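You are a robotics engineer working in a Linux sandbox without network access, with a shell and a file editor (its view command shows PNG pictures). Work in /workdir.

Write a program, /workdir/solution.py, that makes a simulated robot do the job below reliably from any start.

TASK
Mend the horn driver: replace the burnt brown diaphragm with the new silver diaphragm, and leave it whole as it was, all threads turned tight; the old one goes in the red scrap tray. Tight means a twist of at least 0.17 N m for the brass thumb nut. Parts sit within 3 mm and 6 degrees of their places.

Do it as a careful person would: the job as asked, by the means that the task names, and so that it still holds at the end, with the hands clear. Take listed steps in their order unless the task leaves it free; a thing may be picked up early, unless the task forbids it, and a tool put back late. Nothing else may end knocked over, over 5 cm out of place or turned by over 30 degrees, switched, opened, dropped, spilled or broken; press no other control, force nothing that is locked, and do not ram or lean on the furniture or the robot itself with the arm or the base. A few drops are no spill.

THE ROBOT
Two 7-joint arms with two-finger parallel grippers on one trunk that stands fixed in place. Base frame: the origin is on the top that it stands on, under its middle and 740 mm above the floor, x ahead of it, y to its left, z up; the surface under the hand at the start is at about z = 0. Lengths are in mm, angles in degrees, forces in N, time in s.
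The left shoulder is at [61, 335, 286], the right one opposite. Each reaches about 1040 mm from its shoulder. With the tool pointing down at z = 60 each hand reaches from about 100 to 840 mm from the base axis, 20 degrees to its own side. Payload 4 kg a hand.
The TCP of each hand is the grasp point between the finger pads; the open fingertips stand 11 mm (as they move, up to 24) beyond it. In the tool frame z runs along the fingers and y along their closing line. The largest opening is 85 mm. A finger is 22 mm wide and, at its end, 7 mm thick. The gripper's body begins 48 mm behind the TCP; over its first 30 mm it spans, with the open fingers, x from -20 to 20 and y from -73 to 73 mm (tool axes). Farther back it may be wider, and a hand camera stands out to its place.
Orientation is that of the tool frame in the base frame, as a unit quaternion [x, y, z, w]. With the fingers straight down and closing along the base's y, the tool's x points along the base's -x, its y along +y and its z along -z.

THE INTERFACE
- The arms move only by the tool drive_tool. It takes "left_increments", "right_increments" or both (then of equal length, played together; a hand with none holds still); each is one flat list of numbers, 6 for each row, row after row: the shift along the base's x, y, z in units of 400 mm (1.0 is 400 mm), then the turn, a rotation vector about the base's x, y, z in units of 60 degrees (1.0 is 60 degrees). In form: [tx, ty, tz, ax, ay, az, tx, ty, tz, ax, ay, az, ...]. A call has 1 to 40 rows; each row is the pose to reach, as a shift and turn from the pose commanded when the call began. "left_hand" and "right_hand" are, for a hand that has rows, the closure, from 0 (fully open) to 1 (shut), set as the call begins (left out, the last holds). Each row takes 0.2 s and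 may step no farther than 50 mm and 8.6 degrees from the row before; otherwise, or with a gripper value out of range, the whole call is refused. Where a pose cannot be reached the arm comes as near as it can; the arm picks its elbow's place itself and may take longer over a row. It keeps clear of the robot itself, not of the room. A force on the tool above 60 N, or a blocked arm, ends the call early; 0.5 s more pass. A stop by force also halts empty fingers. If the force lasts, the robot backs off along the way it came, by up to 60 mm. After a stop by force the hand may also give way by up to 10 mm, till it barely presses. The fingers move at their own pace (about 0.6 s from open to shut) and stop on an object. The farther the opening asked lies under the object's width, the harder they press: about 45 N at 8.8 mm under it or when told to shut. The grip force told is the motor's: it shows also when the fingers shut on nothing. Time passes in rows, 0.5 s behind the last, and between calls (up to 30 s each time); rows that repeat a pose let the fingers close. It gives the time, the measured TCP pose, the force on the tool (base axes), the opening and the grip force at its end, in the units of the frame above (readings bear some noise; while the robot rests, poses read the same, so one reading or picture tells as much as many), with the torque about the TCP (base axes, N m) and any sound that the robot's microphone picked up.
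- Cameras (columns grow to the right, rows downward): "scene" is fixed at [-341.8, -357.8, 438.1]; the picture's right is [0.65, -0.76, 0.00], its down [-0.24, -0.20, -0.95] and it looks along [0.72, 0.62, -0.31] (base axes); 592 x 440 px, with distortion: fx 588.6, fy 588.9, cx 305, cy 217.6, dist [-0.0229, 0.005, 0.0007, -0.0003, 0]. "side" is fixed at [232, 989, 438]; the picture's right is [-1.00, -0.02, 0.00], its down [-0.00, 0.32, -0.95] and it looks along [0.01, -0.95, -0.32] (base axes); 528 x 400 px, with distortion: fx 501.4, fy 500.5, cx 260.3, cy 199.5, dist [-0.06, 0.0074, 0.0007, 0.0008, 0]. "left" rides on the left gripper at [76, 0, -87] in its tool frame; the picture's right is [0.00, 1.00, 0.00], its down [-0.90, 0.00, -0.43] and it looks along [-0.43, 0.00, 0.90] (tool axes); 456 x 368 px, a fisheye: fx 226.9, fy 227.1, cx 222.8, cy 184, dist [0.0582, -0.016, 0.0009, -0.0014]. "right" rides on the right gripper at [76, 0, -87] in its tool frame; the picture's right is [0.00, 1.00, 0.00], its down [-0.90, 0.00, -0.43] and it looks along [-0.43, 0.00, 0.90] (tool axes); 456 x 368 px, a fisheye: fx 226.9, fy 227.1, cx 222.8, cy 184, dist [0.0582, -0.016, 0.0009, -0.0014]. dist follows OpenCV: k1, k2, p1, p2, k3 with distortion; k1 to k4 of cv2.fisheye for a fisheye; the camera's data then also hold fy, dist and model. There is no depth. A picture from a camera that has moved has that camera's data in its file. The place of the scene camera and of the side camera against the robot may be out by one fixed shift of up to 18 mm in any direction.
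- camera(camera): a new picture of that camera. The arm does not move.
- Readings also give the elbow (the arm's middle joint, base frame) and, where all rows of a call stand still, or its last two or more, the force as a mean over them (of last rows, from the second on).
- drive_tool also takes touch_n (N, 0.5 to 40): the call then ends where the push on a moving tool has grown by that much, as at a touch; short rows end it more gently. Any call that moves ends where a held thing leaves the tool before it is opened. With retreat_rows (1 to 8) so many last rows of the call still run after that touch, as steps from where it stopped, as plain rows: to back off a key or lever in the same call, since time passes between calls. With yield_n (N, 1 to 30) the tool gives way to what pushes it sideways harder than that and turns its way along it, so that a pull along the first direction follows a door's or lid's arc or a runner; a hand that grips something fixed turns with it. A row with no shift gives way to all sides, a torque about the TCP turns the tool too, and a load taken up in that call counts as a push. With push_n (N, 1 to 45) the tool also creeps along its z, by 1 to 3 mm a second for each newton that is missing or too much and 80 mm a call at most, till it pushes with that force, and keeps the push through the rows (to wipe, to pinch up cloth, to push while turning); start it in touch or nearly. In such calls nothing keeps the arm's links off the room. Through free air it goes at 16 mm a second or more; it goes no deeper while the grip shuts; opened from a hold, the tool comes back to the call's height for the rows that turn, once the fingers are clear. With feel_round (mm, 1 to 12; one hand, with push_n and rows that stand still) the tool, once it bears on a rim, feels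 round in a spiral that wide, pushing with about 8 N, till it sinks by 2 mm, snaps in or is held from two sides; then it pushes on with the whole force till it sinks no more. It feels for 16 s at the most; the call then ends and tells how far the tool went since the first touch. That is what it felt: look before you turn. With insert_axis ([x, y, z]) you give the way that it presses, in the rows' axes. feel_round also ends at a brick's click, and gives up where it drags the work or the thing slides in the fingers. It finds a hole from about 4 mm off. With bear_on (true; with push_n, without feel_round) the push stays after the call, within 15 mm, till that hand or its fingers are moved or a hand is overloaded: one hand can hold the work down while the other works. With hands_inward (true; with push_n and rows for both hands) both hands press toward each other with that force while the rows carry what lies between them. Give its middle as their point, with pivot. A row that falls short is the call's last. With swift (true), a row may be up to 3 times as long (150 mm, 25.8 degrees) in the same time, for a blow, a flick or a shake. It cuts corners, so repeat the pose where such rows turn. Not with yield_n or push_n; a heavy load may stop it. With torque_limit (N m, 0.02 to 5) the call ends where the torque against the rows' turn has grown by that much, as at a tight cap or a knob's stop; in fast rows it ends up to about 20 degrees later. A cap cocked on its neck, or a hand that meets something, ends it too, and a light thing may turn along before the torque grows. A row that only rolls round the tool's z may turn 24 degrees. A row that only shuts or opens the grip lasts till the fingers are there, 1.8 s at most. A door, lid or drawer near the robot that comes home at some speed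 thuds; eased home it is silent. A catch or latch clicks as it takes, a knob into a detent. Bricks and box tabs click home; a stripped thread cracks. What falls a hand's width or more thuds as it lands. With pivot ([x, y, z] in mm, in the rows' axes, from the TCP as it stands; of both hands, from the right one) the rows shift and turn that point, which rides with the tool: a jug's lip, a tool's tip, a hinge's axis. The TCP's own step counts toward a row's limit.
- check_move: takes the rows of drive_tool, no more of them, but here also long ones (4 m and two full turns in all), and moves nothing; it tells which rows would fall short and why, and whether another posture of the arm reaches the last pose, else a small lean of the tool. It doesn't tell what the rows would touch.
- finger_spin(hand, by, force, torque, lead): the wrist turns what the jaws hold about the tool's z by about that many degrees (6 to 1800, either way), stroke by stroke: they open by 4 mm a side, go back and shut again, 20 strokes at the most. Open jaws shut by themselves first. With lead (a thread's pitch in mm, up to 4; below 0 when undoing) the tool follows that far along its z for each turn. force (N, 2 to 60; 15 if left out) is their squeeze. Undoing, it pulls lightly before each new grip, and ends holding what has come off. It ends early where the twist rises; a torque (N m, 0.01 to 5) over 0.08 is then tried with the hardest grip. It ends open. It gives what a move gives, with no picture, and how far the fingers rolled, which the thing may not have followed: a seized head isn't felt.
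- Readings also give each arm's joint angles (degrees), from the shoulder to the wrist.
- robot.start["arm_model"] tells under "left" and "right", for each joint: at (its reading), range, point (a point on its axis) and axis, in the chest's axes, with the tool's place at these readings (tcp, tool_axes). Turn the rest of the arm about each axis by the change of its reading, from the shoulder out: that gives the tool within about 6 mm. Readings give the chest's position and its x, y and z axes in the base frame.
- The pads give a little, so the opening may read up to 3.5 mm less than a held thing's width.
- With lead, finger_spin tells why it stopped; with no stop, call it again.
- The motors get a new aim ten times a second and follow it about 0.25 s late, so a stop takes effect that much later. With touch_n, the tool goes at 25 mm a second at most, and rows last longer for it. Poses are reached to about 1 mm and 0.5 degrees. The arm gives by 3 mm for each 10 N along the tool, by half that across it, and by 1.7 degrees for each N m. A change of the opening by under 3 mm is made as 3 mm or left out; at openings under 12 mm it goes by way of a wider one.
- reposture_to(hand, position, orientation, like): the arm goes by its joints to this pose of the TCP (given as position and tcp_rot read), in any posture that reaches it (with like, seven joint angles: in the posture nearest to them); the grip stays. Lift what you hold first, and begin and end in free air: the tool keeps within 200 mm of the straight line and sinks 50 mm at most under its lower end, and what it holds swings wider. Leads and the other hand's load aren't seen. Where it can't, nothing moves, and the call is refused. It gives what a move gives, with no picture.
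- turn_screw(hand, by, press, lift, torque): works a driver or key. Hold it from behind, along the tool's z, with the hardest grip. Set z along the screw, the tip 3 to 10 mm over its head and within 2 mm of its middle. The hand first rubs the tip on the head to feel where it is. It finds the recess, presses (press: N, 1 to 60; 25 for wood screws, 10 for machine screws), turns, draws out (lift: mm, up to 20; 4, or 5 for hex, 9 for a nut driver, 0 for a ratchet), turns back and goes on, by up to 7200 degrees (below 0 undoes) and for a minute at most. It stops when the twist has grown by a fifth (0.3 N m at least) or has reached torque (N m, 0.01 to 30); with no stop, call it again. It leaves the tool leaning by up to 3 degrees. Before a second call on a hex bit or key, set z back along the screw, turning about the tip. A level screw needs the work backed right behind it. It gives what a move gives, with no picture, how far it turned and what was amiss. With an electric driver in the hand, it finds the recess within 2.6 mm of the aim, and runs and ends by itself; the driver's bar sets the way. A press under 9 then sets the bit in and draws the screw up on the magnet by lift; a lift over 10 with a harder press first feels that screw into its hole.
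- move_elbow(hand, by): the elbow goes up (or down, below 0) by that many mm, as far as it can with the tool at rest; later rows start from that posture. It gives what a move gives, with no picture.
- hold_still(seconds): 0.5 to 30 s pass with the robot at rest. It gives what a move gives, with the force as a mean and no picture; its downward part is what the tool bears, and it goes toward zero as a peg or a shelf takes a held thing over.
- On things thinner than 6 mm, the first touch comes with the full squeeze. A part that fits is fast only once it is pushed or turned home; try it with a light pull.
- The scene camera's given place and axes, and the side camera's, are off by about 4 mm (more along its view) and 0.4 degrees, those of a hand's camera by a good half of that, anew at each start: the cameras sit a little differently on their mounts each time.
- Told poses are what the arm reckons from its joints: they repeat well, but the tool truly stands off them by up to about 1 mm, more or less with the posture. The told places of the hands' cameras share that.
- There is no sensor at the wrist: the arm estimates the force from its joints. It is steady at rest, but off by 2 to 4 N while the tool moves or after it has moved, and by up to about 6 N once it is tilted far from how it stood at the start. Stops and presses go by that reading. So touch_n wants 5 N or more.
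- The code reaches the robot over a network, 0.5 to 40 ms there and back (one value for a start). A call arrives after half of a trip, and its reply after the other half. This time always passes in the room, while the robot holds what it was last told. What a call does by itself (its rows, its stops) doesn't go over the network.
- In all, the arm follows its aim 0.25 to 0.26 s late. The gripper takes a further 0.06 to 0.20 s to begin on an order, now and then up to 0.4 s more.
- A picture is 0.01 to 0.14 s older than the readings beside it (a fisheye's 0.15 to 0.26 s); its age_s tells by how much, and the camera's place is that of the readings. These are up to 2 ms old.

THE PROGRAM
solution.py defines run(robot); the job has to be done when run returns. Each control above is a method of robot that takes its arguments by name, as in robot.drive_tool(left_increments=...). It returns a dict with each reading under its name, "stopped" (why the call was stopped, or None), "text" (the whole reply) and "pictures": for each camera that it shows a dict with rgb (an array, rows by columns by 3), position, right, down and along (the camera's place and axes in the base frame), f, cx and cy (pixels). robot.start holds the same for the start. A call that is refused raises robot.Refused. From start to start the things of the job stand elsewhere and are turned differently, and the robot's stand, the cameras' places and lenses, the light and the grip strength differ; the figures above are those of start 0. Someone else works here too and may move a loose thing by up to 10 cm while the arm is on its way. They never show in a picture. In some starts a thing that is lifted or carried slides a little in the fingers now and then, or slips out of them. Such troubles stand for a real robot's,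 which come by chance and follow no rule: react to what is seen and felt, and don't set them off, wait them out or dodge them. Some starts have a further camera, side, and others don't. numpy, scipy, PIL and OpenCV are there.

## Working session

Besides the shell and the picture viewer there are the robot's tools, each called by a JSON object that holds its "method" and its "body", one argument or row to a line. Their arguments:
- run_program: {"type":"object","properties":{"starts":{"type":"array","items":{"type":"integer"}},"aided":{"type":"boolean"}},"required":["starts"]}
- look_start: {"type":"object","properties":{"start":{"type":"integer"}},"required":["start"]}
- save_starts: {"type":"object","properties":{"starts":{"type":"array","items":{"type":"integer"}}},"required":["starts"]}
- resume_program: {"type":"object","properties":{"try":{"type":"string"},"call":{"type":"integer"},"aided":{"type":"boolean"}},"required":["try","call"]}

Start 0 reads:
time_s: 0.0
left_position: [437.0, 457.9, 327.9]
left_tcp_rot: [0.0, 1.0, 0.0, 0.0]
left_wrist_force: [0.0, 0.0, 0.0]
left_torque: [0.0, 0.01, 0.0]
left_grip_width: 85.3
left_grasp_force: 0.2
left_joint angles: [7.4, 13.0, 33.8, 89.6, -7.3, 79.6, -153.0]
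left_elbow: [159.0, 324.1, 695.0]
right_position: [373.9, 43.1, 356.7]
right_tcp_rot: [0.001, 1.0, 0.0, 0.0]
right_wrist_force: [0.0, -0.1, -0.1]
right_torque: [0.01, 0.01, 0.0]
right_grip_width: 85.3
right_grasp_force: 0.1
right_joint angles: [49.9, 24.3, 0.2, 66.3, -0.1, 89.4, 130.2]
right_elbow: [175.9, -200.9, 669.0]
chest position: [-0.0, -0.1, 285.8]
chest axes: [[1.0, -0.0003, 0.0], [0.0003, 1.0, 0.0], [0.0, 0.0, 1.0]]
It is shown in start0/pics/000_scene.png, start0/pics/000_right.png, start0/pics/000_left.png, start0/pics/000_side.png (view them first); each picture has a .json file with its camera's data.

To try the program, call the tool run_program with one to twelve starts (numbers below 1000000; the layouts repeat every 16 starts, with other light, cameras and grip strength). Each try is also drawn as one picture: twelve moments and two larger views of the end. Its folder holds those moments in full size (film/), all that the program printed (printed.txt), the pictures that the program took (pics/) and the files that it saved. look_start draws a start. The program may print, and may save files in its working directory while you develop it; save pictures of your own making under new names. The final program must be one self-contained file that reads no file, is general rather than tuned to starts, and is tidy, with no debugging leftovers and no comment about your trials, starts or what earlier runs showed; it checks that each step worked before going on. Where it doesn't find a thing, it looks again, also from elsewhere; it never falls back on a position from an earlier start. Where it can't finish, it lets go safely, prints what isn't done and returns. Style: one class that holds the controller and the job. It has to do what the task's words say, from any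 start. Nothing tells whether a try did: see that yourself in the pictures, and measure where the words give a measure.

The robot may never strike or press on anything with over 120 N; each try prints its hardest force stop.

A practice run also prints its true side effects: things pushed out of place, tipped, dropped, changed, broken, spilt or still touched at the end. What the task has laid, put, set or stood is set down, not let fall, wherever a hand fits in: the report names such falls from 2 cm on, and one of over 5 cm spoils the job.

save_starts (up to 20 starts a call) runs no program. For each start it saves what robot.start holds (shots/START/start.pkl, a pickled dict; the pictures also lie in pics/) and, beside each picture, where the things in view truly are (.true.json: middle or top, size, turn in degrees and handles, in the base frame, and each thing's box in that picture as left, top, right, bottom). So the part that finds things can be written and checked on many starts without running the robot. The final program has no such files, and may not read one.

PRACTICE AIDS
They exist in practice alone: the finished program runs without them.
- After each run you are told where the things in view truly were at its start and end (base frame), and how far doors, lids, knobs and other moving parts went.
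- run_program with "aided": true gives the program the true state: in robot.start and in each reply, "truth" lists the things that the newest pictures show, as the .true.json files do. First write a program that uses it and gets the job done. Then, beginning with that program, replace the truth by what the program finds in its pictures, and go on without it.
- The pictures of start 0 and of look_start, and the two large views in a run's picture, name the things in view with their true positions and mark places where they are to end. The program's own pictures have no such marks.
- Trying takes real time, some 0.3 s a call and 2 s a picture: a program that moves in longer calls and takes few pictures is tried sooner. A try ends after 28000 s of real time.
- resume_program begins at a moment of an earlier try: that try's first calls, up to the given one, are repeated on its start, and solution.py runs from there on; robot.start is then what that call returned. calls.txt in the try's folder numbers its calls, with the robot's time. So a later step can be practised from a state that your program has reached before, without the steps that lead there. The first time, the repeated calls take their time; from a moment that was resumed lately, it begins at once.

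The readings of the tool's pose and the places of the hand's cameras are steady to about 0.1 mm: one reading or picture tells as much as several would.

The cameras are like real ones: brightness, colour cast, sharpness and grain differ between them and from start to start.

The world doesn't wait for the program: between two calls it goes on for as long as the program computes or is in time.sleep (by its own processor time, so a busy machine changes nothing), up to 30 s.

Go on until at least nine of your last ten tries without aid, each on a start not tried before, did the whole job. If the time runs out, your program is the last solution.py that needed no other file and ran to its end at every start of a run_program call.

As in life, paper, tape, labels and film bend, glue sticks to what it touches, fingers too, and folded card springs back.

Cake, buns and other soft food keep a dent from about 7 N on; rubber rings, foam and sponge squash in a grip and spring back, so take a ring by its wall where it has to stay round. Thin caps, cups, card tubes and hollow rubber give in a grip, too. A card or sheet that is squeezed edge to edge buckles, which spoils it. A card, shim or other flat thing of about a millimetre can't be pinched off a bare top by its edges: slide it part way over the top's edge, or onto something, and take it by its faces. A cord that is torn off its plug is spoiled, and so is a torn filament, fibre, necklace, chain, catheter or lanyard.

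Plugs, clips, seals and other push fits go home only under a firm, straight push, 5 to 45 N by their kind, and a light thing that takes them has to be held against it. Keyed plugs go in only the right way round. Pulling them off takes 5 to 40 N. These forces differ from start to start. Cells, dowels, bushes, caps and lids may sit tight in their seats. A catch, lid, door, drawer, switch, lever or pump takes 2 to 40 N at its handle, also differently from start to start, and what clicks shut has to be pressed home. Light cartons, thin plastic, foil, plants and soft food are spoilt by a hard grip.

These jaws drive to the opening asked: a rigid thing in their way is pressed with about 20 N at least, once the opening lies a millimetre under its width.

```bash
cd /workdir; ls -laR . | head -50; for f in start0/pics/*.json; do echo $f; cat $f; echo; done; nproc; python3 -V
```

```text
.:
total 16
drwxr-xr-x  4 agent agent 4096 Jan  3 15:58 .
drwxr-xr-x 22 root  root  4096 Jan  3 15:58 ..
drwxr-xr-x  2 agent agent 4096 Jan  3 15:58 pics
drwxr-xr-x  3 agent agent 4096 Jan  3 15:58 start0

./pics:
total 8
drwxr-xr-x 2 agent agent 4096 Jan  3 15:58 .
drwxr-xr-x 4 agent agent 4096 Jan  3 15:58 ..

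./start0:
total 12
drwxr-xr-x 3 agent agent 4096 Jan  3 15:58 .
drwxr-xr-x 4 agent agent 4096 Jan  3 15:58 ..
drwxr-xr-x 2 agent agent 4096 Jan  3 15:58 pics

./start0/pics:
total 1216
drwxr-xr-x 2 agent agent   4096 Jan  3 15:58 .
drwxr-xr-x 3 agent agent   4096 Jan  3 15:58 ..
-rw-r--r-- 1 agent agent    268 Jan  1  1970 000_left.json
-rw-r--r-- 1 agent agent 251909 Jan  1  1970 000_left.png
-rw-r--r-- 1 agent agent    268 Jan  1  1970 000_right.json
-rw-r--r-- 1 agent agent 222953 Jan  1  1970 000_right.png
-rw-r--r-- 1 agent agent    273 Jan  1  1970 000_scene.json
-rw-r--r-- 1 agent agent 406440 Jan  1  1970 000_scene.png
-rw-r--r-- 1 agent agent    272 Jan  1  1970 000_side.json
-rw-r--r-- 1 agent agent 329866 Jan  1  1970 000_side.png
start0/pics/000_left.json
{"position": [361.1, 458.5, 415.0], "right": [0.0017, 1.0, -0.0007], "down": [0.9023, -0.0013, 0.431], "along": [0.431, -0.0014, -0.9023], "f": 226.9, "cx": 222.8, "cy": 184.0, "fy": 227.1, "dist": [0.0582, -0.016, 0.0009, -0.0014], "model": "fisheye", "age_s": 0.185}
start0/pics/000_right.json
{"position": [298.5, 44.1, 443.9], "right": [0.0033, 1.0, -0.0003], "down": [0.9021, -0.0028, 0.4317], "along": [0.4317, -0.0017, -0.9021], "f": 226.9, "cx": 222.8, "cy": 184.0, "fy": 227.1, "dist": [0.0582, -0.016, 0.0009, -0.0014], "model": "fisheye", "age_s": 0.18}
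start0/pics/000_scene.json
{"position": [-341.8, -357.8, 438.1], "right": [0.6502, -0.7598, 0.0], "down": [-0.2376, -0.2034, -0.9498], "along": [0.7217, 0.6176, -0.3128], "f": 588.6, "cx": 305.0, "cy": 217.6, "fy": 588.9, "dist": [-0.0229, 0.005, 0.0007, -0.0003, 0], "model": "radial", "age_s": 0.1}
start0/pics/000_side.json
{"position": [232.0, 989.0, 438.0], "right": [-0.9999, -0.0155, 0.0], "down": [-0.0049, 0.3156, -0.9489], "along": [0.0147, -0.9488, -0.3156], "f": 501.4, "cx": 260.3, "cy": 199.5, "fy": 500.5, "dist": [-0.06, 0.0074, 0.0007, 0.0008, 0], "model": "radial", "age_s": 0.105}
2
Python 3.13.15
```

View /workdir/start0/pics/000_scene.png

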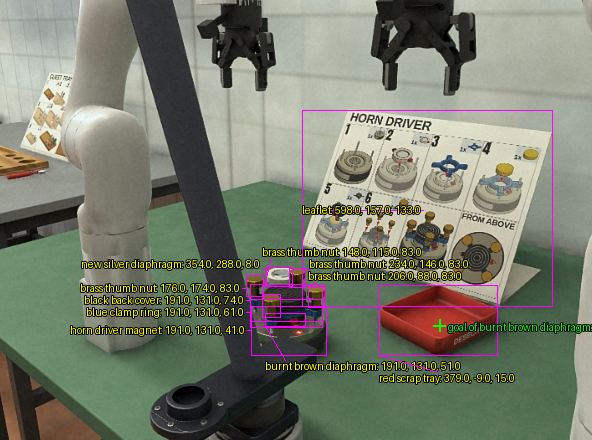

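View /workdir/start0/pics/000_right.png

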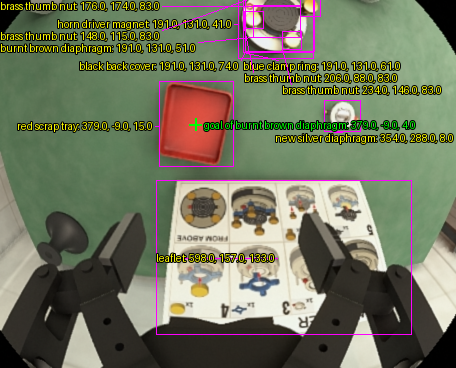

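View /workdir/start0/pics/000_left.png

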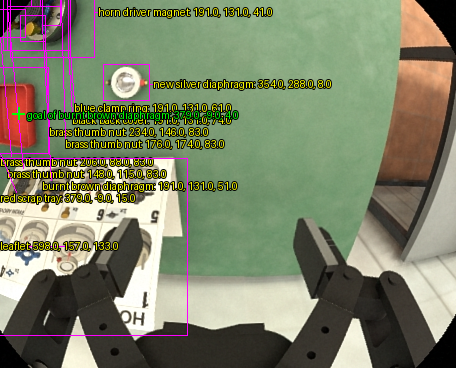

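View /workdir/start0/pics/000_side.png

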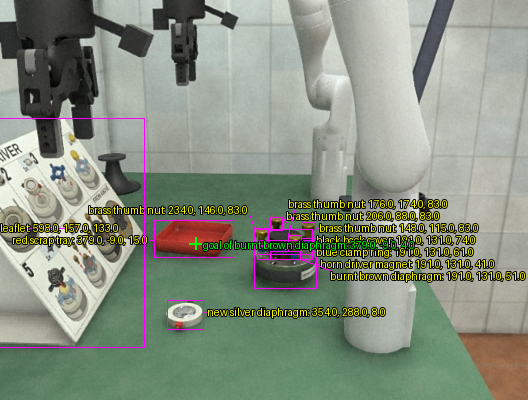

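{"method": "save_starts", "body": {
  "starts": [0,1,2,3,4,5,6,7,8,9,10,11,12,13,14,15]
}}

```text
shots/0: start.pkl, pics/000_scene.true.json, pics/000_right.true.json, pics/000_left.true.json, pics/000_side.true.json
shots/1: start.pkl, pics/000_scene.true.json, pics/000_right.true.json, pics/000_left.true.json, pics/000_side.true.json
shots/2: start.pkl, pics/000_scene.true.json, pics/000_right.true.json, pics/000_left.true.json, pics/000_side.true.json
shots/3: start.pkl, pics/000_scene.true.json, pics/000_right.true.json, pics/000_left.true.json, pics/000_side.true.json
shots/4: start.pkl, pics/000_scene.true.json, pics/000_right.true.json, pics/000_left.true.json, pics/000_side.true.json
shots/5: start.pkl, pics/000_scene.true.json, pics/000_right.true.json, pics/000_left.true.json, pics/000_side.true.json
shots/6: start.pkl, pics/000_scene.true.json, pics/000_right.true.json, pics/000_left.true.json, pics/000_side.true.json
shots/7: start.pkl, pics/000_scene.true.json, pics/000_right.true.json, pics/000_left.true.json, pics/000_side.true.json
shots/8: start.pkl, pics/000_scene.true.json, pics/000_right.true.json, pics/000_left.true.json, pics/000_side.true.json
shots/9: start.pkl, pics/000_scene.true.json, pics/000_right.true.json, pics/000_left.true.json, pics/000_side.true.json
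shots/10: start.pkl, pics/000_scene.true.json, pics/000_right.true.json, pics/000_left.true.json, pics/000_side.true.json
shots/11: start.pkl, pics/000_scene.true.json, pics/000_right.true.json, pics/000_left.true.json, pics/000_side.true.json
shots/12: start.pkl, pics/000_scene.true.json, pics/000_right.true.json, pics/000_left.true.json, pics/000_side.true.json
shots/13: start.pkl, pics/000_scene.true.json, pics/000_right.true.json, pics/000_left.true.json, pics/000_side.true.json
shots/14: start.pkl, pics/000_scene.true.json, pics/000_right.true.json, pics/000_left.true.json, pics/000_side.true.json
shots/15: start.pkl, pics/000_scene.true.json, pics/000_right.true.json, pics/000_left.true.json, pics/000_side.true.json
```

```bash
cd /workdir; ls shots/0/pics; cat shots/0/pics/000_scene.true.json; echo; python3 -c "
import pickle
s=pickle.load(open('shots/0/start.pkl','rb'))
for k,v in s.items():
    if k=='pictures':
        for c,p in v.items():
            print(c,{a:(b if a!='rgb' else b.shape) for a,b in p.items()})
    else: print(k,repr(v))
"
```

```text
000_left.json
000_left.png
000_left.true.json
000_right.json
000_right.png
000_right.true.json
000_scene.json
000_scene.png
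000_scene.true.json
000_side.json
000_side.png
000_side.true.json
{"time_s": 0.0, "things": [{"name": "horn driver magnet", "centre": [191.0, 131.0, 41.0], "size": [115.0, 115.0, 81.0], "yaw": -115.0, "tilt": 0, "foot_top_z": [0.0, 81.0], "box": [251, 306, 326, 355]}, {"name": "new silver diaphragm", "centre": [354.0, 288.0, 8.0], "size": [72.0, 56.0, 15.0], "yaw": 84.0, "tilt": 0, "foot_top_z": [0.0, 15.0], "box": [266, 267, 292, 286]}, {"name": "blue clamp ring", "centre": [191.0, 131.0, 61.0], "size": [81.0, 81.0, 10.0], "yaw": -115.0, "tilt": 0, "foot_top_z": [56.0, 66.0], "box": [250, 299, 322, 327]}, {"name": "black back cover", "centre": [191.0, 131.0, 74.0], "size": [81.0, 81.0, 16.0], "yaw": -115.0, "tilt": 0, "foot_top_z": [66.0, 82.0], "box": [250, 284, 322, 321]}, {"name": "brass thumb nut", "centre": [206.0, 88.0, 83.0], "size": [22.0, 22.0, 25.0], "yaw": -115.0, "tilt": 0, "foot_top_z": [71.0, 96.0], "box": [308, 286, 325, 307]}, {"name": "brass thumb nut", "centre": [234.0, 146.0, 83.0], "size": [22.0, 22.0, 25.0], "yaw": -115.0, "tilt": 0, "foot_top_z": [71.0, 96.0], "box": [289, 268, 305, 287]}, {"name": "brass thumb nut", "centre": [176.0, 174.0, 83.0], "size": [22.0, 22.0, 25.0], "yaw": -115.0, "tilt": 0, "foot_top_z": [71.0, 96.0], "box": [246, 275, 263, 296]}, {"name": "brass thumb nut", "centre": [148.0, 115.0, 83.0], "size": [22.0, 22.0, 25.0], "yaw": -115.0, "tilt": 0, "foot_top_z": [71.0, 96.0], "box": [262, 294, 280, 317]}, {"name": "burnt brown diaphragm", "centre": [191.0, 131.0, 51.0], "size": [72.0, 56.0, 15.0], "yaw": -115.0, "tilt": 0, "foot_top_z": [44.0, 59.0], "box": [265, 313, 305, 326]}, {"name": "red scrap tray", "top": [379.0, -9.0, 4.0], "size": [128.0, 108.0], "yaw": -12.0}, {"name": "red scrap tray", "centre": [379.0, -9.0, 15.0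], "size": [140.0, 120.0, 30.0], "yaw": -12.0, "tilt": 0, "foot_top_z": [0.0, 30.0], "box": [379, 285, 497, 355]}, {"name": "leaflet", "centre": [598.0, 157.0, 133.0], "size": [420.0, 193.0, 265.0], "yaw": -90.0, "tilt": 0, "foot_top_z": [0.0, 265.0], "box": [302, 110, 552, 306]}]}
stopped None
text 'time_s: 0.0\nleft_position: [437.0, 457.9, 327.9]\nleft_tcp_rot: [0.0, 1.0, 0.0, 0.0]\nleft_wrist_force: [0.0, 0.0, 0.0]\nleft_torque: [0.0, 0.01, 0.0]\nleft_grip_width: 85.3\nleft_grasp_force: 0.2\nleft_joint angles: [7.4, 13.0, 33.8, 89.6, -7.3, 79.6, -153.0]\nleft_elbow: [159.0, 324.1, 695.0]\nright_position: [373.9, 43.1, 356.7]\nright_tcp_rot: [0.001, 1.0, 0.0, 0.0]\nright_wrist_force: [0.0, -0.1, -0.1]\nright_torque: [0.01, 0.01, 0.0]\nright_grip_width: 85.3\nright_grasp_force: 0.1\nright_joint angles: [49.9, 24.3, 0.2, 66.3, -0.1, 89.4, 130.2]\nright_elbow: [175.9, -200.9, 669.0]\nchest position: [-0.0, -0.1, 285.8]\nchest axes: [[1.0, -0.0003, 0.0], [0.0003, 1.0, 0.0], [0.0, 0.0, 1.0]]'
time_s 0.0
left_position [437.0, 457.9, 327.9]
left_tcp_rot [0.0, 1.0, 0.0, 0.0]
left_wrist_force [0.0, 0.0, 0.0]
left_torque [0.0, 0.01, 0.0]
left_grip_width 85.3
left_grasp_force 0.2
left_joint angles [7.4, 13.0, 33.8, 89.6, -7.3, 79.6, -153.0]
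left_elbow [159.0, 324.1, 695.0]
right_position [373.9, 43.1, 356.7]
right_tcp_rot [0.001, 1.0, 0.0, 0.0]
right_wrist_force [0.0, -0.1, -0.1]
right_torque [0.01, 0.01, 0.0]
right_grip_width 85.3
right_grasp_force 0.1
right_joint angles [49.9, 24.3, 0.2, 66.3, -0.1, 89.4, 130.2]
right_elbow [175.9, -200.9, 669.0]
chest position [-0.0, -0.1, 285.8]
chest axes [[1.0, -0.0003, 0.0], [0.0003, 1.0, 0.0], [0.0, 0.0, 1.0]]
scene {'position': array([-341.8, -357.8,  438.1]), 'right': array([ 0.6502, -0.7598,  0.    ]), 'down': array([-0.2376, -0.2034, -0.9498]), 'along': array([ 0.7217,  0.6176, -0.3128]), 'f': 588.6, 'cx': 305.0, 'cy': 217.6, 'fy': 588.9, 'dist': array([-0.0229,  0.005 ,  0.0007, -0.0003,  0.    ]), 'model': 'radial', 'age_s': 0.1, 'rgb': (440, 592, 3)}
right {'position': array([298.5,  44.1, 443.9]), 'right': array([ 3.3e-03,  1.0e+00, -3.0e-04]), 'down': array([ 0.9021, -0.0028,  0.4317]), 'along': array([ 0.4317, -0.0017, -0.9021]), 'f': 226.9, 'cx': 222.8, 'cy': 184.0, 'fy': 227.1, 'dist': array([ 0.0582, -0.016 ,  0.0009, -0.0014]), 'model': 'fisheye', 'age_s': 0.18, 'rgb': (368, 456, 3)}
left {'position': array([361.1, 458.5, 415. ]), 'right': array([ 1.7e-03,  1.0e+00, -7.0e-04]), 'down': array([ 0.9023, -0.0013,  0.431 ]), 'along': array([ 0.431 , -0.0014, -0.9023]), 'f': 226.9, 'cx': 222.8, 'cy': 184.0, 'fy': 227.1, 'dist': array([ 0.0582, -0.016 ,  0.0009, -0.0014]), 'model': 'fisheye', 'age_s': 0.185, 'rgb': (368, 456, 3)}
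side {'position': array([232., 989., 438.]), 'right': array([-0.9999, -0.0155,  0.    ]), 'down': array([-0.0049,  0.3156, -0.9489]), 'along': array([ 0.0147, -0.9488, -0.3156]), 'f': 501.4, 'cx': 260.3, 'cy': 199.5, 'fy': 500.5, 'dist': array([-0.06  ,  0.0074,  0.0007,  0.0008,  0.    ]), 'model': 'radial', 'age_s': 0.105, 'rgb': (400, 528, 3)}
arm_model {'left': {'at': [7.44, 13.04, 33.82, 89.59, -7.33, 79.6, -152.97], 'range': [[-175.0, 175.0], [-126.0, 126.0], [-175.0, 175.0], [2.0, 145.0], [-175.0, 175.0], [-117.0, 117.0], [-175.0, 175.0]], 'point': [[60.0, 330.0, -128.3], [60.7, 335.3, 0.0], [108.6, 335.5, 205.0], [158.4, 323.7, 409.1], [343.8, 411.1, 370.7], [436.7, 458.3, 351.6], [436.7, 458.1, 184.1]], 'axis': [[0.0, 0.0, -1.0], [0.1295, 0.9916, 0.0], [0.2237, -0.0292, 0.9742], [-0.43, 0.894, 0.1256], [0.8762, 0.4468, -0.1805], [-0.4543, 0.8909, 0.0001], [0.0, 0.0001, -1.0]], 'slides': [False, False, False, False, False, False, False], 'tcp': [436.7, 458.1, 42.1], 'tool_axes': [[-1.0, 0.0002, 0.0], [0.0002, 1.0, 0.0001], [0.0, 0.0001, -1.0]]}, 'right': {'at': [49.9, 24.29, 0.19, 66.28, -0.06, 89.38, 130.16], 'range': [[-175.0, 175.0], [-126.0, 126.0], [-175.0, 175.0], [2.0, 145.0], [-175.0, 175.0], [-117.0, 117.0], [-175.0, 175.0]], 'point': [[60.0, -330.0, -128.3], [64.1, -333.5, 0.0], [124.7, -271.4, 191.8], [175.6, -201.0, 383.5], [305.5, -37.9, 381.4], [373.8, 43.0, 380.4], [373.8, 43.2, 212.9]], 'axis': [[0.0, 0.0, 1.0], [-0.7649, 0.6441, 0.0], [-0.265, -0.3147, -0.9115], [-0.763, 0.6464, -0.0014], [-0.6464, -0.7629, 0.01], [-0.763, 0.6464, -0.0003], [-0.0008, -0.0004, 1.0]], 'slides': [False, False, False, False, False, False, False], 'tcp': [373.9, 43.3, 70.9], 'tool_axes': [[-1.0, 0.002, -0.0008], [0.002, 1.0, 0.0004], [0.0008, 0.0004, -1.0]]}}
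```

```bash
cd /workdir; python3 -c "
from PIL import Image
im=Image.open('shots/0/pics/000_scene.png')
im.crop((295,100,560,310)).resize((1325,1050),Image.LANCZOS).save('/tmp/a.png')
im.crop((220,240,360,370)).resize((1120,1040),Image.LANCZOS).save('/tmp/b.png')
"
```

```text
(no output)
```

View /tmp/a.png

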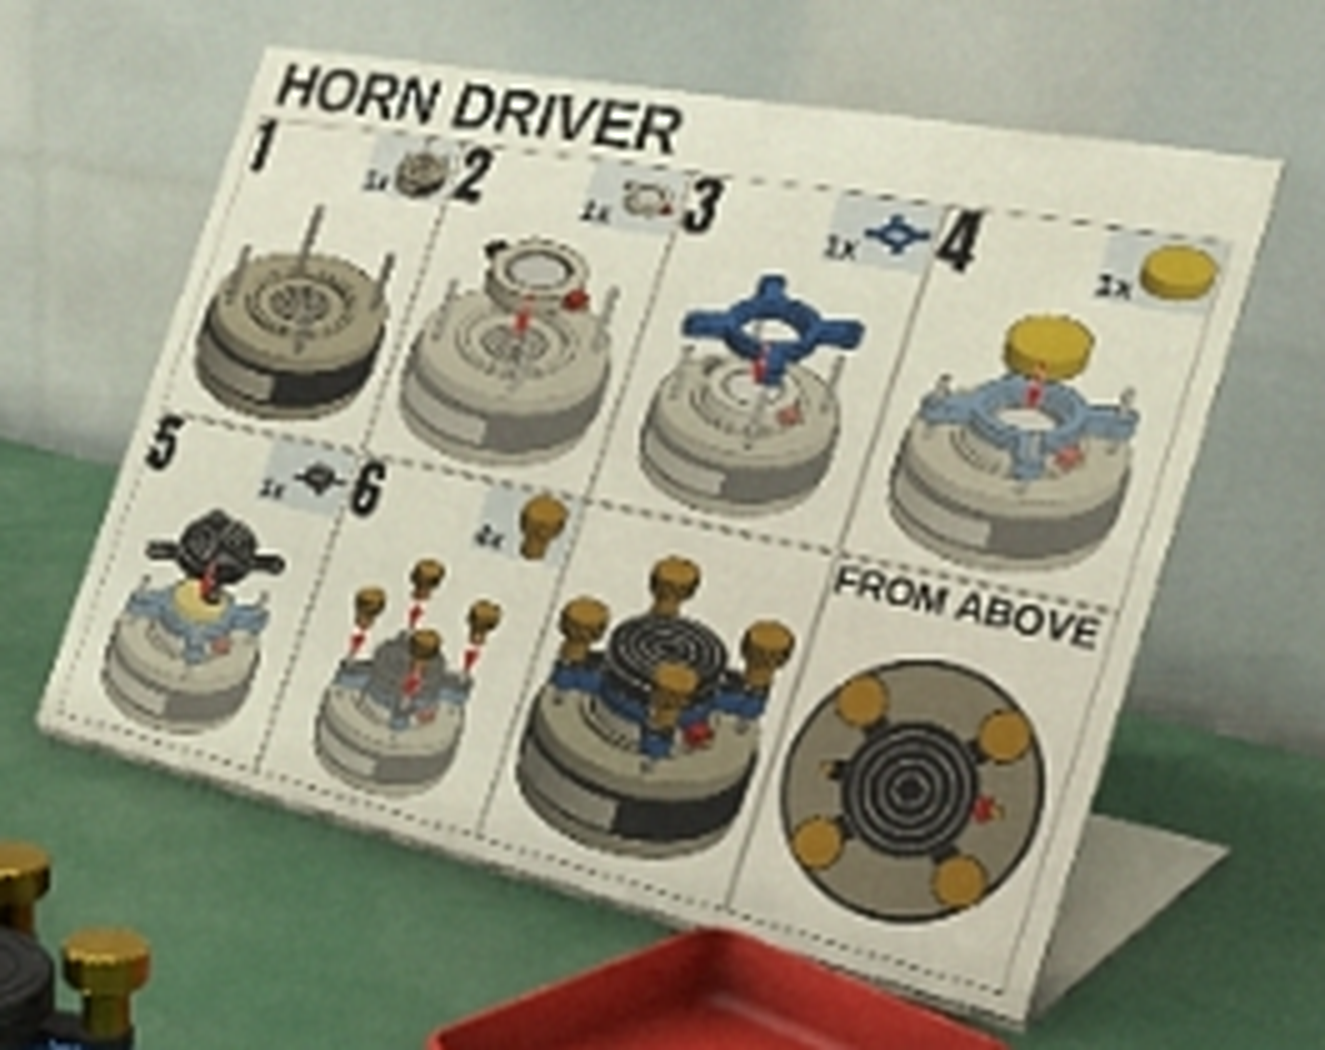

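View /tmp/b.png

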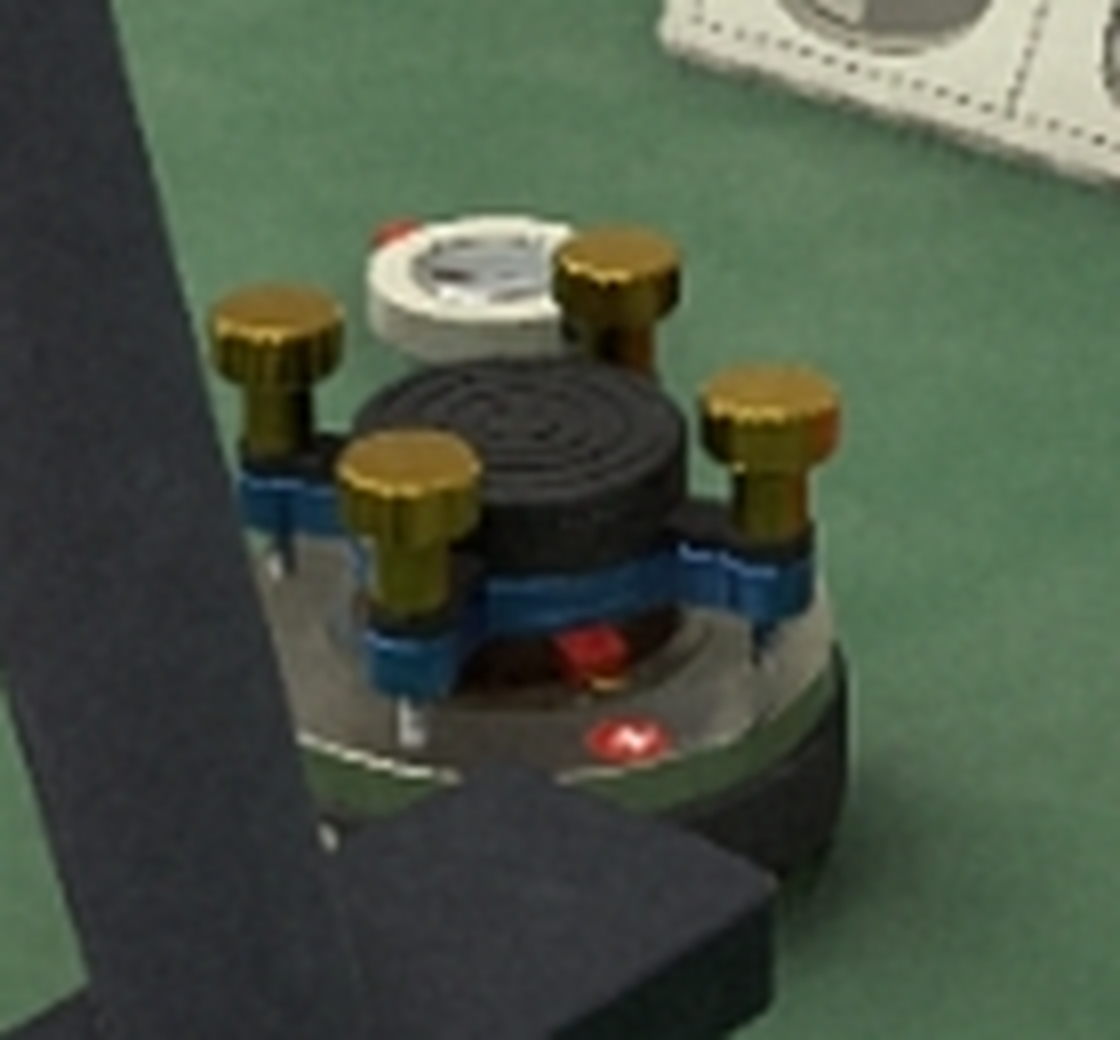

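```bash
cd /workdir; python3 -c "
import json,pickle,glob
for i in range(16):
    s=pickle.load(open(f'shots/{i}/start.pkl','rb'))
    print('---',i,list(s['pictures']),s['left_position'],s['left_tcp_rot'],s['right_position'],s['right_tcp_rot'], s['chest position'])
    print('   scene',s['pictures']['scene']['position'], 'side', s['pictures'].get('side',{}).get('position'), s['arm_model']['left']['point'][1], s['arm_model']['right']['point'][1])
    seen=set()
    for f in glob.glob(f'shots/{i}/pics/*.true.json'):
        for t in json.load(open(f))['things']:
            k=(t['name'],tuple(t.get('centre',t.get('top'))))
            if k in seen: continue
            seen.add(k)
            if t['name'] in('brass thumb nut',) or 'top' in t: continue
            print('   ',t['name'],k[1],t['size'],t['yaw'],t.get('foot_top_z'))
"
```

```text
--- 0 ['scene', 'right', 'left', 'side'] [437.0, 457.9, 327.9] [0.0, 1.0, 0.0, 0.0] [373.9, 43.1, 356.7] [0.001, 1.0, 0.0, 0.0] [-0.0, -0.1, 285.8]
   scene [-341.8 -357.8  438.1] side [232. 989. 438.] [60.7, 335.3, 0.0] [64.1, -333.5, 0.0]
    horn driver magnet (191.0, 131.0, 41.0) [115.0, 115.0, 81.0] -115.0 [0.0, 81.0]
    new silver diaphragm (354.0, 288.0, 8.0) [72.0, 56.0, 15.0] 84.0 [0.0, 15.0]
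    blue clamp ring (191.0, 131.0, 61.0) [81.0, 81.0, 10.0] -115.0 [56.0, 66.0]
    black back cover (191.0, 131.0, 74.0) [81.0, 81.0, 16.0] -115.0 [66.0, 82.0]
    burnt brown diaphragm (191.0, 131.0, 51.0) [72.0, 56.0, 15.0] -115.0 [44.0, 59.0]
    red scrap tray (379.0, -9.0, 15.0) [140.0, 120.0, 30.0] -12.0 [0.0, 30.0]
    leaflet (598.0, 157.0, 133.0) [420.0, 193.0, 265.0] -90.0 [0.0, 265.0]
--- 1 ['scene', 'right', 'left', 'side'] [435.9, 145.2, 307.6] [-0.001, 1.0, -0.001, 0.0] [441.9, -316.3, 287.4] [-0.001, 1.0, 0.0, 0.001] [0.1, 0.0, 285.8]
   scene [1215.1 -784.4  311.3] side [  64.7 -594.5  373.6] [59.9, 335.4, 0.0] [55.9, -333.5, 0.0]
    horn driver magnet (585.0, -108.0, 41.0) [115.0, 115.0, 81.0] 66.0 [0.0, 81.0]
    new silver diaphragm (456.0, 37.0, 8.0) [72.0, 56.0, 15.0] -20.0 [0.0, 15.0]
    blue clamp ring (585.0, -108.0, 61.0) [81.0, 81.0, 10.0] 66.0 [56.0, 66.0]
    black back cover (585.0, -108.0, 74.0) [81.0, 81.0, 16.0] 66.0 [66.0, 82.0]
    burnt brown diaphragm (585.0, -108.0, 51.0) [72.0, 56.0, 15.0] 66.0 [44.0, 59.0]
    leaflet (690.0, 221.0, 133.0) [420.0, 193.0, 265.0] -10.0 [0.0, 265.0]
--- 2 ['scene', 'right', 'left', 'side'] [449.4, 99.0, 304.4] [0.0, 1.0, 0.0, 0.0] [494.7, -224.8, 294.2] [-0.001, 1.0, -0.001, 0.001] [0.1, 0.0, 286.1]
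   scene [ 583.8 -208.8  956.1] side [-481.2 -309.9  491.8] [60.8, 335.3, 0.0] [57.9, -334.9, 0.0]
    horn driver magnet (495.0, -58.0, 41.0) [115.0, 115.0, 81.0] -13.0 [0.0, 81.0]
    new silver diaphragm (419.0, 139.0, 8.0) [72.0, 56.0, 15.0] -178.0 [0.0, 15.0]
    blue clamp ring (495.0, -58.0, 61.0) [81.0, 81.0, 10.0] -13.0 [56.0, 66.0]
    black back cover (495.0, -58.0, 74.0) [81.0, 81.0, 16.0] -13.0 [66.0, 82.0]
    burnt brown diaphragm (495.0, -58.0, 51.0) [72.0, 56.0, 15.0] -13.0 [44.0, 59.0]
    leaflet (578.0, 288.0, 133.0) [420.0, 193.0, 265.0] -9.0 [0.0, 265.0]
    red scrap tray (725.0, -15.0, 15.0) [140.0, 120.0, 30.0] -26.0 [0.0, 30.0]
--- 3 ['scene', 'right', 'left', 'side'] [432.4, 329.8, 359.0] [-0.001, 1.0, 0.0, 0.001] [374.6, -33.6, 292.4] [0.0, 1.0, 0.0, 0.0] [-0.2, -0.1, 286.0]
   scene [  58.3 1291.2  611.1] side [-185.9 -512.5  410.6] [64.6, 327.3, 0.0] [63.4, -334.2, 0.0]
    horn driver magnet (317.0, 122.0, 41.0) [115.0, 115.0, 81.0] -125.0 [0.0, 81.0]
    new silver diaphragm (344.0, 364.0, 8.0) [72.0, 56.0, 15.0] -143.0 [0.0, 15.0]
    blue clamp ring (317.0, 122.0, 61.0) [81.0, 81.0, 10.0] -125.0 [56.0, 66.0]
    black back cover (317.0, 122.0, 74.0) [81.0, 81.0, 16.0] -125.0 [66.0, 82.0]
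    burnt brown diaphragm (317.0, 122.0, 51.0) [72.0, 56.0, 15.0] -125.0 [44.0, 59.0]
    red scrap tray (302.0, -108.0, 15.0) [140.0, 120.0, 30.0] -95.0 [0.0, 30.0]
    leaflet (588.0, 348.0, 133.0) [420.0, 193.0, 265.0] -98.0 [0.0, 265.0]
--- 4 ['scene', 'right', 'left', 'side'] [505.3, 417.2, 260.9] [0.0, 1.0, 0.0, 0.0] [375.8, 18.4, 346.5] [0.001, 1.0, 0.0, 0.0] [0.0, 0.0, 285.9]
   scene [-30.3 866.5 334.8] side [-270.2 1488.6  732.8] [62.3, 334.8, 0.0] [64.0, -333.6, 0.0]
    horn driver magnet (250.0, 131.0, 41.0) [115.0, 115.0, 81.0] -112.0 [0.0, 81.0]
    new silver diaphragm (231.0, 337.0, 8.0) [72.0, 56.0, 15.0] 179.0 [0.0, 15.0]
    blue clamp ring (250.0, 131.0, 61.0) [81.0, 81.0, 10.0] -112.0 [56.0, 66.0]
    black back cover (250.0, 131.0, 74.0) [81.0, 81.0, 16.0] -112.0 [66.0, 82.0]
    burnt brown diaphragm (250.0, 131.0, 51.0) [72.0, 56.0, 15.0] -112.0 [44.0, 59.0]
    leaflet (505.0, 196.0, 133.0) [420.0, 193.0, 265.0] -98.0 [0.0, 265.0]
    red scrap tray (347.0, -150.0, 15.0) [140.0, 120.0, 30.0] -87.0 [0.0, 30.0]
--- 5 ['scene', 'right', 'left', 'side'] [394.9, 374.0, 363.0] [-0.001, 1.0, 0.0, 0.001] [372.7, -51.8, 342.6] [0.0, 1.0, 0.0, 0.0] [-0.1, 0.1, 285.9]
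   scene [-226.8 -129.   873.6] side [ 201.5 1001.6  472.6] [65.1, 328.3, 0.0] [63.0, -334.4, 0.0]
    horn driver magnet (277.0, 129.0, 41.0) [115.0, 115.0, 81.0] -129.0 [0.0, 81.0]
    new silver diaphragm (247.0, 363.0, 8.0) [72.0, 56.0, 15.0] -45.0 [0.0, 15.0]
    blue clamp ring (277.0, 129.0, 61.0) [81.0, 81.0, 10.0] -129.0 [56.0, 66.0]
    black back cover (277.0, 129.0, 74.0) [81.0, 81.0, 16.0] -129.0 [66.0, 82.0]
    burnt brown diaphragm (277.0, 129.0, 51.0) [72.0, 56.0, 15.0] -129.0 [44.0, 59.0]
    leaflet (520.0, 351.0, 133.0) [420.0, 193.0, 265.0] -103.0 [0.0, 265.0]
    red scrap tray (217.0, -89.0, 15.0) [140.0, 120.0, 30.0] -88.0 [0.0, 30.0]
    horn flare (584.0, -267.0, 49.0) [150.0, 150.0, 97.0] -88.0 [0.0, 97.0]
--- 6 ['scene', 'right', 'left', 'side'] [449.0, 437.9, 349.5] [0.0, 1.0, 0.001, 0.0] [372.6, -52.4, 334.1] [0.0, 1.0, 0.0, 0.0] [-0.1, -0.0, 285.9]
   scene [-584.5   88.6  437.9] side [830.  694.2 412.2] [63.1, 334.4, 0.0] [63.1, -334.4, 0.0]
    horn driver magnet (243.0, 109.0, 41.0) [115.0, 115.0, 81.0] 136.0 [0.0, 81.0]
    new silver diaphragm (412.0, 304.0, 8.0) [72.0, 56.0, 15.0] 30.0 [0.0, 15.0]
    blue clamp ring (243.0, 109.0, 61.0) [81.0, 81.0, 10.0] 136.0 [56.0, 66.0]
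    black back cover (243.0, 109.0, 74.0) [81.0, 81.0, 16.0] 136.0 [66.0, 82.0]
    burnt brown diaphragm (243.0, 109.0, 51.0) [72.0, 56.0, 15.0] 136.0 [44.0, 59.0]
    leaflet (529.0, -33.0, 133.0) [420.0, 193.0, 265.0] -156.0 [0.0, 265.0]
--- 7 ['scene', 'right', 'left', 'side'] [503.6, 373.6, 284.1] [0.0, 1.0, 0.0, 0.001] [374.1, -40.1, 347.2] [0.0, 1.0, -0.001, 0.0] [0.1, -0.0, 285.8]
   scene [-259.  -398.5  610.5] side [ 414.1 1284.4  442.1] [62.8, 334.6, 0.0] [63.5, -334.1, 0.0]
    horn driver magnet (304.0, 117.0, 41.0) [115.0, 115.0, 81.0] -113.0 [0.0, 81.0]
    new silver diaphragm (206.0, 315.0, 8.0) [72.0, 56.0, 15.0] 97.0 [0.0, 15.0]
    blue clamp ring (304.0, 117.0, 61.0) [81.0, 81.0, 10.0] -113.0 [56.0, 66.0]
    black back cover (304.0, 117.0, 74.0) [81.0, 81.0, 16.0] -113.0 [66.0, 82.0]
    burnt brown diaphragm (304.0, 117.0, 51.0) [72.0, 56.0, 15.0] -113.0 [44.0, 59.0]
    leaflet (572.0, 273.0, 133.0) [420.0, 193.0, 265.0] -101.0 [0.0, 265.0]
    red scrap tray (277.0, -125.0, 15.0) [140.0, 120.0, 30.0] -88.0 [0.0, 30.0]
--- 8 ['scene', 'right', 'left', 'side'] [445.5, 114.2, 286.1] [0.0, 1.0, 0.0, 0.0] [488.1, -238.8, 272.5] [0.0, 1.0, 0.0, 0.0] [-0.0, 0.1, 285.8]
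   scene [1149.4 -404.2  695.4] side [-929.8  301.3  514.8] [60.8, 335.3, 0.0] [58.1, -335.0, 0.0]
    horn driver magnet (564.0, -61.0, 41.0) [115.0, 115.0, 81.0] -34.0 [0.0, 81.0]
    new silver diaphragm (265.0, -120.0, 8.0) [72.0, 56.0, 15.0] -149.0 [0.0, 15.0]
    blue clamp ring (564.0, -61.0, 61.0) [81.0, 81.0, 10.0] -34.0 [56.0, 66.0]
    black back cover (564.0, -61.0, 74.0) [81.0, 81.0, 16.0] -34.0 [66.0, 82.0]
    burnt brown diaphragm (564.0, -61.0, 51.0) [72.0, 56.0, 15.0] -34.0 [44.0, 59.0]
    leaflet (405.0, 223.0, 133.0) [420.0, 193.0, 265.0] 4.0 [0.0, 265.0]
--- 9 ['scene', 'right', 'left', 'side'] [430.0, 162.5, 345.1] [0.0, 1.0, 0.0, 0.0] [425.6, -173.7, 263.5] [0.0, 1.0, 0.001, 0.001] [-0.1, 0.0, 285.9]
   scene [ 978.1 -179.7  944.1] side [   9.9 -283.6  452.2] [60.4, 335.4, 0.0] [58.9, -335.3, 0.0]
    horn driver magnet (600.0, -16.0, 41.0) [115.0, 115.0, 81.0] 40.0 [0.0, 81.0]
    new silver diaphragm (759.0, -20.0, 8.0) [72.0, 56.0, 15.0] -41.0 [0.0, 15.0]
    blue clamp ring (600.0, -16.0, 61.0) [81.0, 81.0, 10.0] 40.0 [56.0, 66.0]
    black back cover (600.0, -16.0, 74.0) [81.0, 81.0, 16.0] 40.0 [66.0, 82.0]
    burnt brown diaphragm (600.0, -16.0, 51.0) [72.0, 56.0, 15.0] 40.0 [44.0, 59.0]
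    leaflet (640.0, 308.0, 133.0) [420.0, 193.0, 265.0] 9.0 [0.0, 265.0]
--- 10 ['scene', 'right', 'left', 'side'] [435.4, 148.3, 284.9] [-0.001, 1.0, 0.0, -0.001] [365.9, -277.8, 356.2] [0.0, 1.0, -0.001, -0.001] [-0.2, -0.0, 285.7]
   scene [1417.  -277.   450.3] side [ -80.5 -897.6  560. ] [59.8, 335.4, 0.0] [64.8, -327.7, 0.0]
    horn driver magnet (537.0, -113.0, 41.0) [115.0, 115.0, 81.0] -17.0 [0.0, 81.0]
    new silver diaphragm (615.0, 75.0, 8.0) [72.0, 56.0, 15.0] -138.0 [0.0, 15.0]
    blue clamp ring (537.0, -113.0, 61.0) [81.0, 81.0, 10.0] -17.0 [56.0, 66.0]
    black back cover (537.0, -113.0, 74.0) [81.0, 81.0, 16.0] -17.0 [66.0, 82.0]
    burnt brown diaphragm (537.0, -113.0, 51.0) [72.0, 56.0, 15.0] -17.0 [44.0, 59.0]
    leaflet (598.0, 373.0, 133.0) [420.0, 193.0, 265.0] 10.0 [0.0, 265.0]
--- 11 ['scene', 'right', 'left', 'side'] [421.4, 182.5, 328.9] [0.001, 1.0, 0.0, 0.001] [486.7, -242.1, 320.9] [0.001, 1.0, 0.0, 0.0] [0.1, -0.0, 285.7]
   scene [1170.3 -559.3  479.2] side [-134.2  -55.5  478.3] [58.0, 335.0, 0.0] [58.0, -335.0, 0.0]
    horn driver magnet (582.0, 12.0, 41.0) [115.0, 115.0, 81.0] -41.0 [0.0, 81.0]
    new silver diaphragm (356.0, -81.0, 8.0) [72.0, 56.0, 15.0] 39.0 [0.0, 15.0]
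    blue clamp ring (582.0, 12.0, 61.0) [81.0, 81.0, 10.0] -41.0 [56.0, 66.0]
    black back cover (582.0, 12.0, 74.0) [81.0, 81.0, 16.0] -41.0 [66.0, 82.0]
    burnt brown diaphragm (582.0, 12.0, 51.0) [72.0, 56.0, 15.0] -41.0 [44.0, 59.0]
    leaflet (565.0, 285.0, 133.0) [420.0, 193.0, 265.0] -16.0 [0.0, 265.0]
--- 12 ['scene', 'right', 'left', 'side'] [458.7, 36.1, 363.6] [-0.001, 1.0, 0.0, 0.0] [397.6, -437.5, 284.8] [0.0, 1.0, -0.001, -0.001] [0.2, 0.2, 285.8]
   scene [1301.7 -710.   421.7] side [1414.   173.7  420.9] [62.7, 334.6, 0.0] [62.6, -334.7, 0.0]
    horn driver magnet (535.0, -233.0, 41.0) [115.0, 115.0, 81.0] -30.0 [0.0, 81.0]
    new silver diaphragm (595.0, -52.0, 8.0) [72.0, 56.0, 15.0] 84.0 [0.0, 15.0]
    blue clamp ring (535.0, -233.0, 61.0) [81.0, 81.0, 10.0] -30.0 [56.0, 66.0]
    black back cover (535.0, -233.0, 74.0) [81.0, 81.0, 16.0] -30.0 [66.0, 82.0]
    burnt brown diaphragm (535.0, -233.0, 51.0) [72.0, 56.0, 15.0] -30.0 [44.0, 59.0]
    leaflet (680.0, 217.0, 133.0) [420.0, 193.0, 265.0] 0.0 [0.0, 265.0]
--- 13 ['scene', 'right', 'left', 'side'] [480.1, 403.1, 345.0] [0.001, 1.0, 0.0, 0.0] [447.5, -102.8, 314.0] [0.0, 1.0, -0.001, 0.0] [-0.0, 0.0, 285.8]
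   scene [ 193.4 -510.2  376.3] side [1308.3   21.2  376.7] [63.1, 334.4, 0.0] [60.9, -335.3, 0.0]
    horn driver magnet (521.0, 125.0, 41.0) [115.0, 115.0, 81.0] 53.0 [0.0, 81.0]
    new silver diaphragm (604.0, -107.0, 8.0) [72.0, 56.0, 15.0] -5.0 [0.0, 15.0]
    blue clamp ring (521.0, 125.0, 61.0) [81.0, 81.0, 10.0] 53.0 [56.0, 66.0]
    black back cover (521.0, 125.0, 74.0) [81.0, 81.0, 16.0] 53.0 [66.0, 82.0]
    burnt brown diaphragm (521.0, 125.0, 51.0) [72.0, 56.0, 15.0] 53.0 [44.0, 59.0]
    leaflet (472.0, 362.0, 133.0) [420.0, 193.0, 265.0] 16.0 [0.0, 265.0]
--- 14 ['scene', 'right', 'left', 'side'] [430.2, 163.1, 267.9] [-0.001, 1.0, 0.0, 0.001] [437.7, -139.1, 340.9] [0.0, 1.0, 0.0, -0.001] [0.1, 0.1, 285.6]
   scene [ 114.9 -594.1  388.3] side [ -433.8 -1070.9   573. ] [59.5, 335.4, 0.0] [59.8, -335.4, 0.0]
    horn driver magnet (627.0, 50.0, 41.0) [115.0, 115.0, 81.0] 12.0 [0.0, 81.0]
    new silver diaphragm (580.0, -186.0, 8.0) [72.0, 56.0, 15.0] -150.0 [0.0, 15.0]
    blue clamp ring (627.0, 50.0, 61.0) [81.0, 81.0, 10.0] 12.0 [56.0, 66.0]
    black back cover (627.0, 50.0, 74.0) [81.0, 81.0, 16.0] 12.0 [66.0, 82.0]
    burnt brown diaphragm (627.0, 50.0, 51.0) [72.0, 56.0, 15.0] 12.0 [44.0, 59.0]
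    leaflet (584.0, 250.0, 133.0) [420.0, 193.0, 265.0] 0.0 [0.0, 265.0]
--- 15 ['scene', 'right', 'left', 'side'] [440.3, 133.7, 347.7] [0.0, 1.0, 0.0, 0.001] [470.7, -272.2, 259.8] [0.003, 1.0, 0.004, 0.0] [-0.1, 0.1, 285.8]
   scene [ -87.2 -852.1  489.3] side [1236.9 -540.5  398. ] [60.4, 335.4, 0.0] [56.7, -334.2, 0.0]
    horn driver magnet (643.0, -22.0, 41.0) [115.0, 115.0, 81.0] 57.0 [0.0, 81.0]
    new silver diaphragm (454.0, 31.0, 8.0) [72.0, 56.0, 15.0] 88.0 [0.0, 15.0]
    blue clamp ring (643.0, -22.0, 61.0) [81.0, 81.0, 10.0] 57.0 [56.0, 66.0]
    black back cover (643.0, -22.0, 74.0) [81.0, 81.0, 16.0] 57.0 [66.0, 82.0]
    burnt brown diaphragm (643.0, -22.0, 51.0) [72.0, 56.0, 15.0] 57.0 [44.0, 59.0]
    leaflet (556.0, 333.0, 133.0) [420.0, 193.0, 265.0] 3.0 [0.0, 265.0]
```

```bash
cd /workdir; python3 -c "
from PIL import Image
for cam,(w,h) in dict(scene=(444,330),right=(456,368),left=(456,368)).items():
    M=Image.new('RGB',(w*4,h*4))
    for i in range(16):
        M.paste(Image.open(f'shots/{i}/pics/000_{cam}.png').resize((w,h)),((i%4)*w,(i//4)*h))
    M.save(f'/tmp/m_{cam}.png')
"
```

```text
(no output)
```

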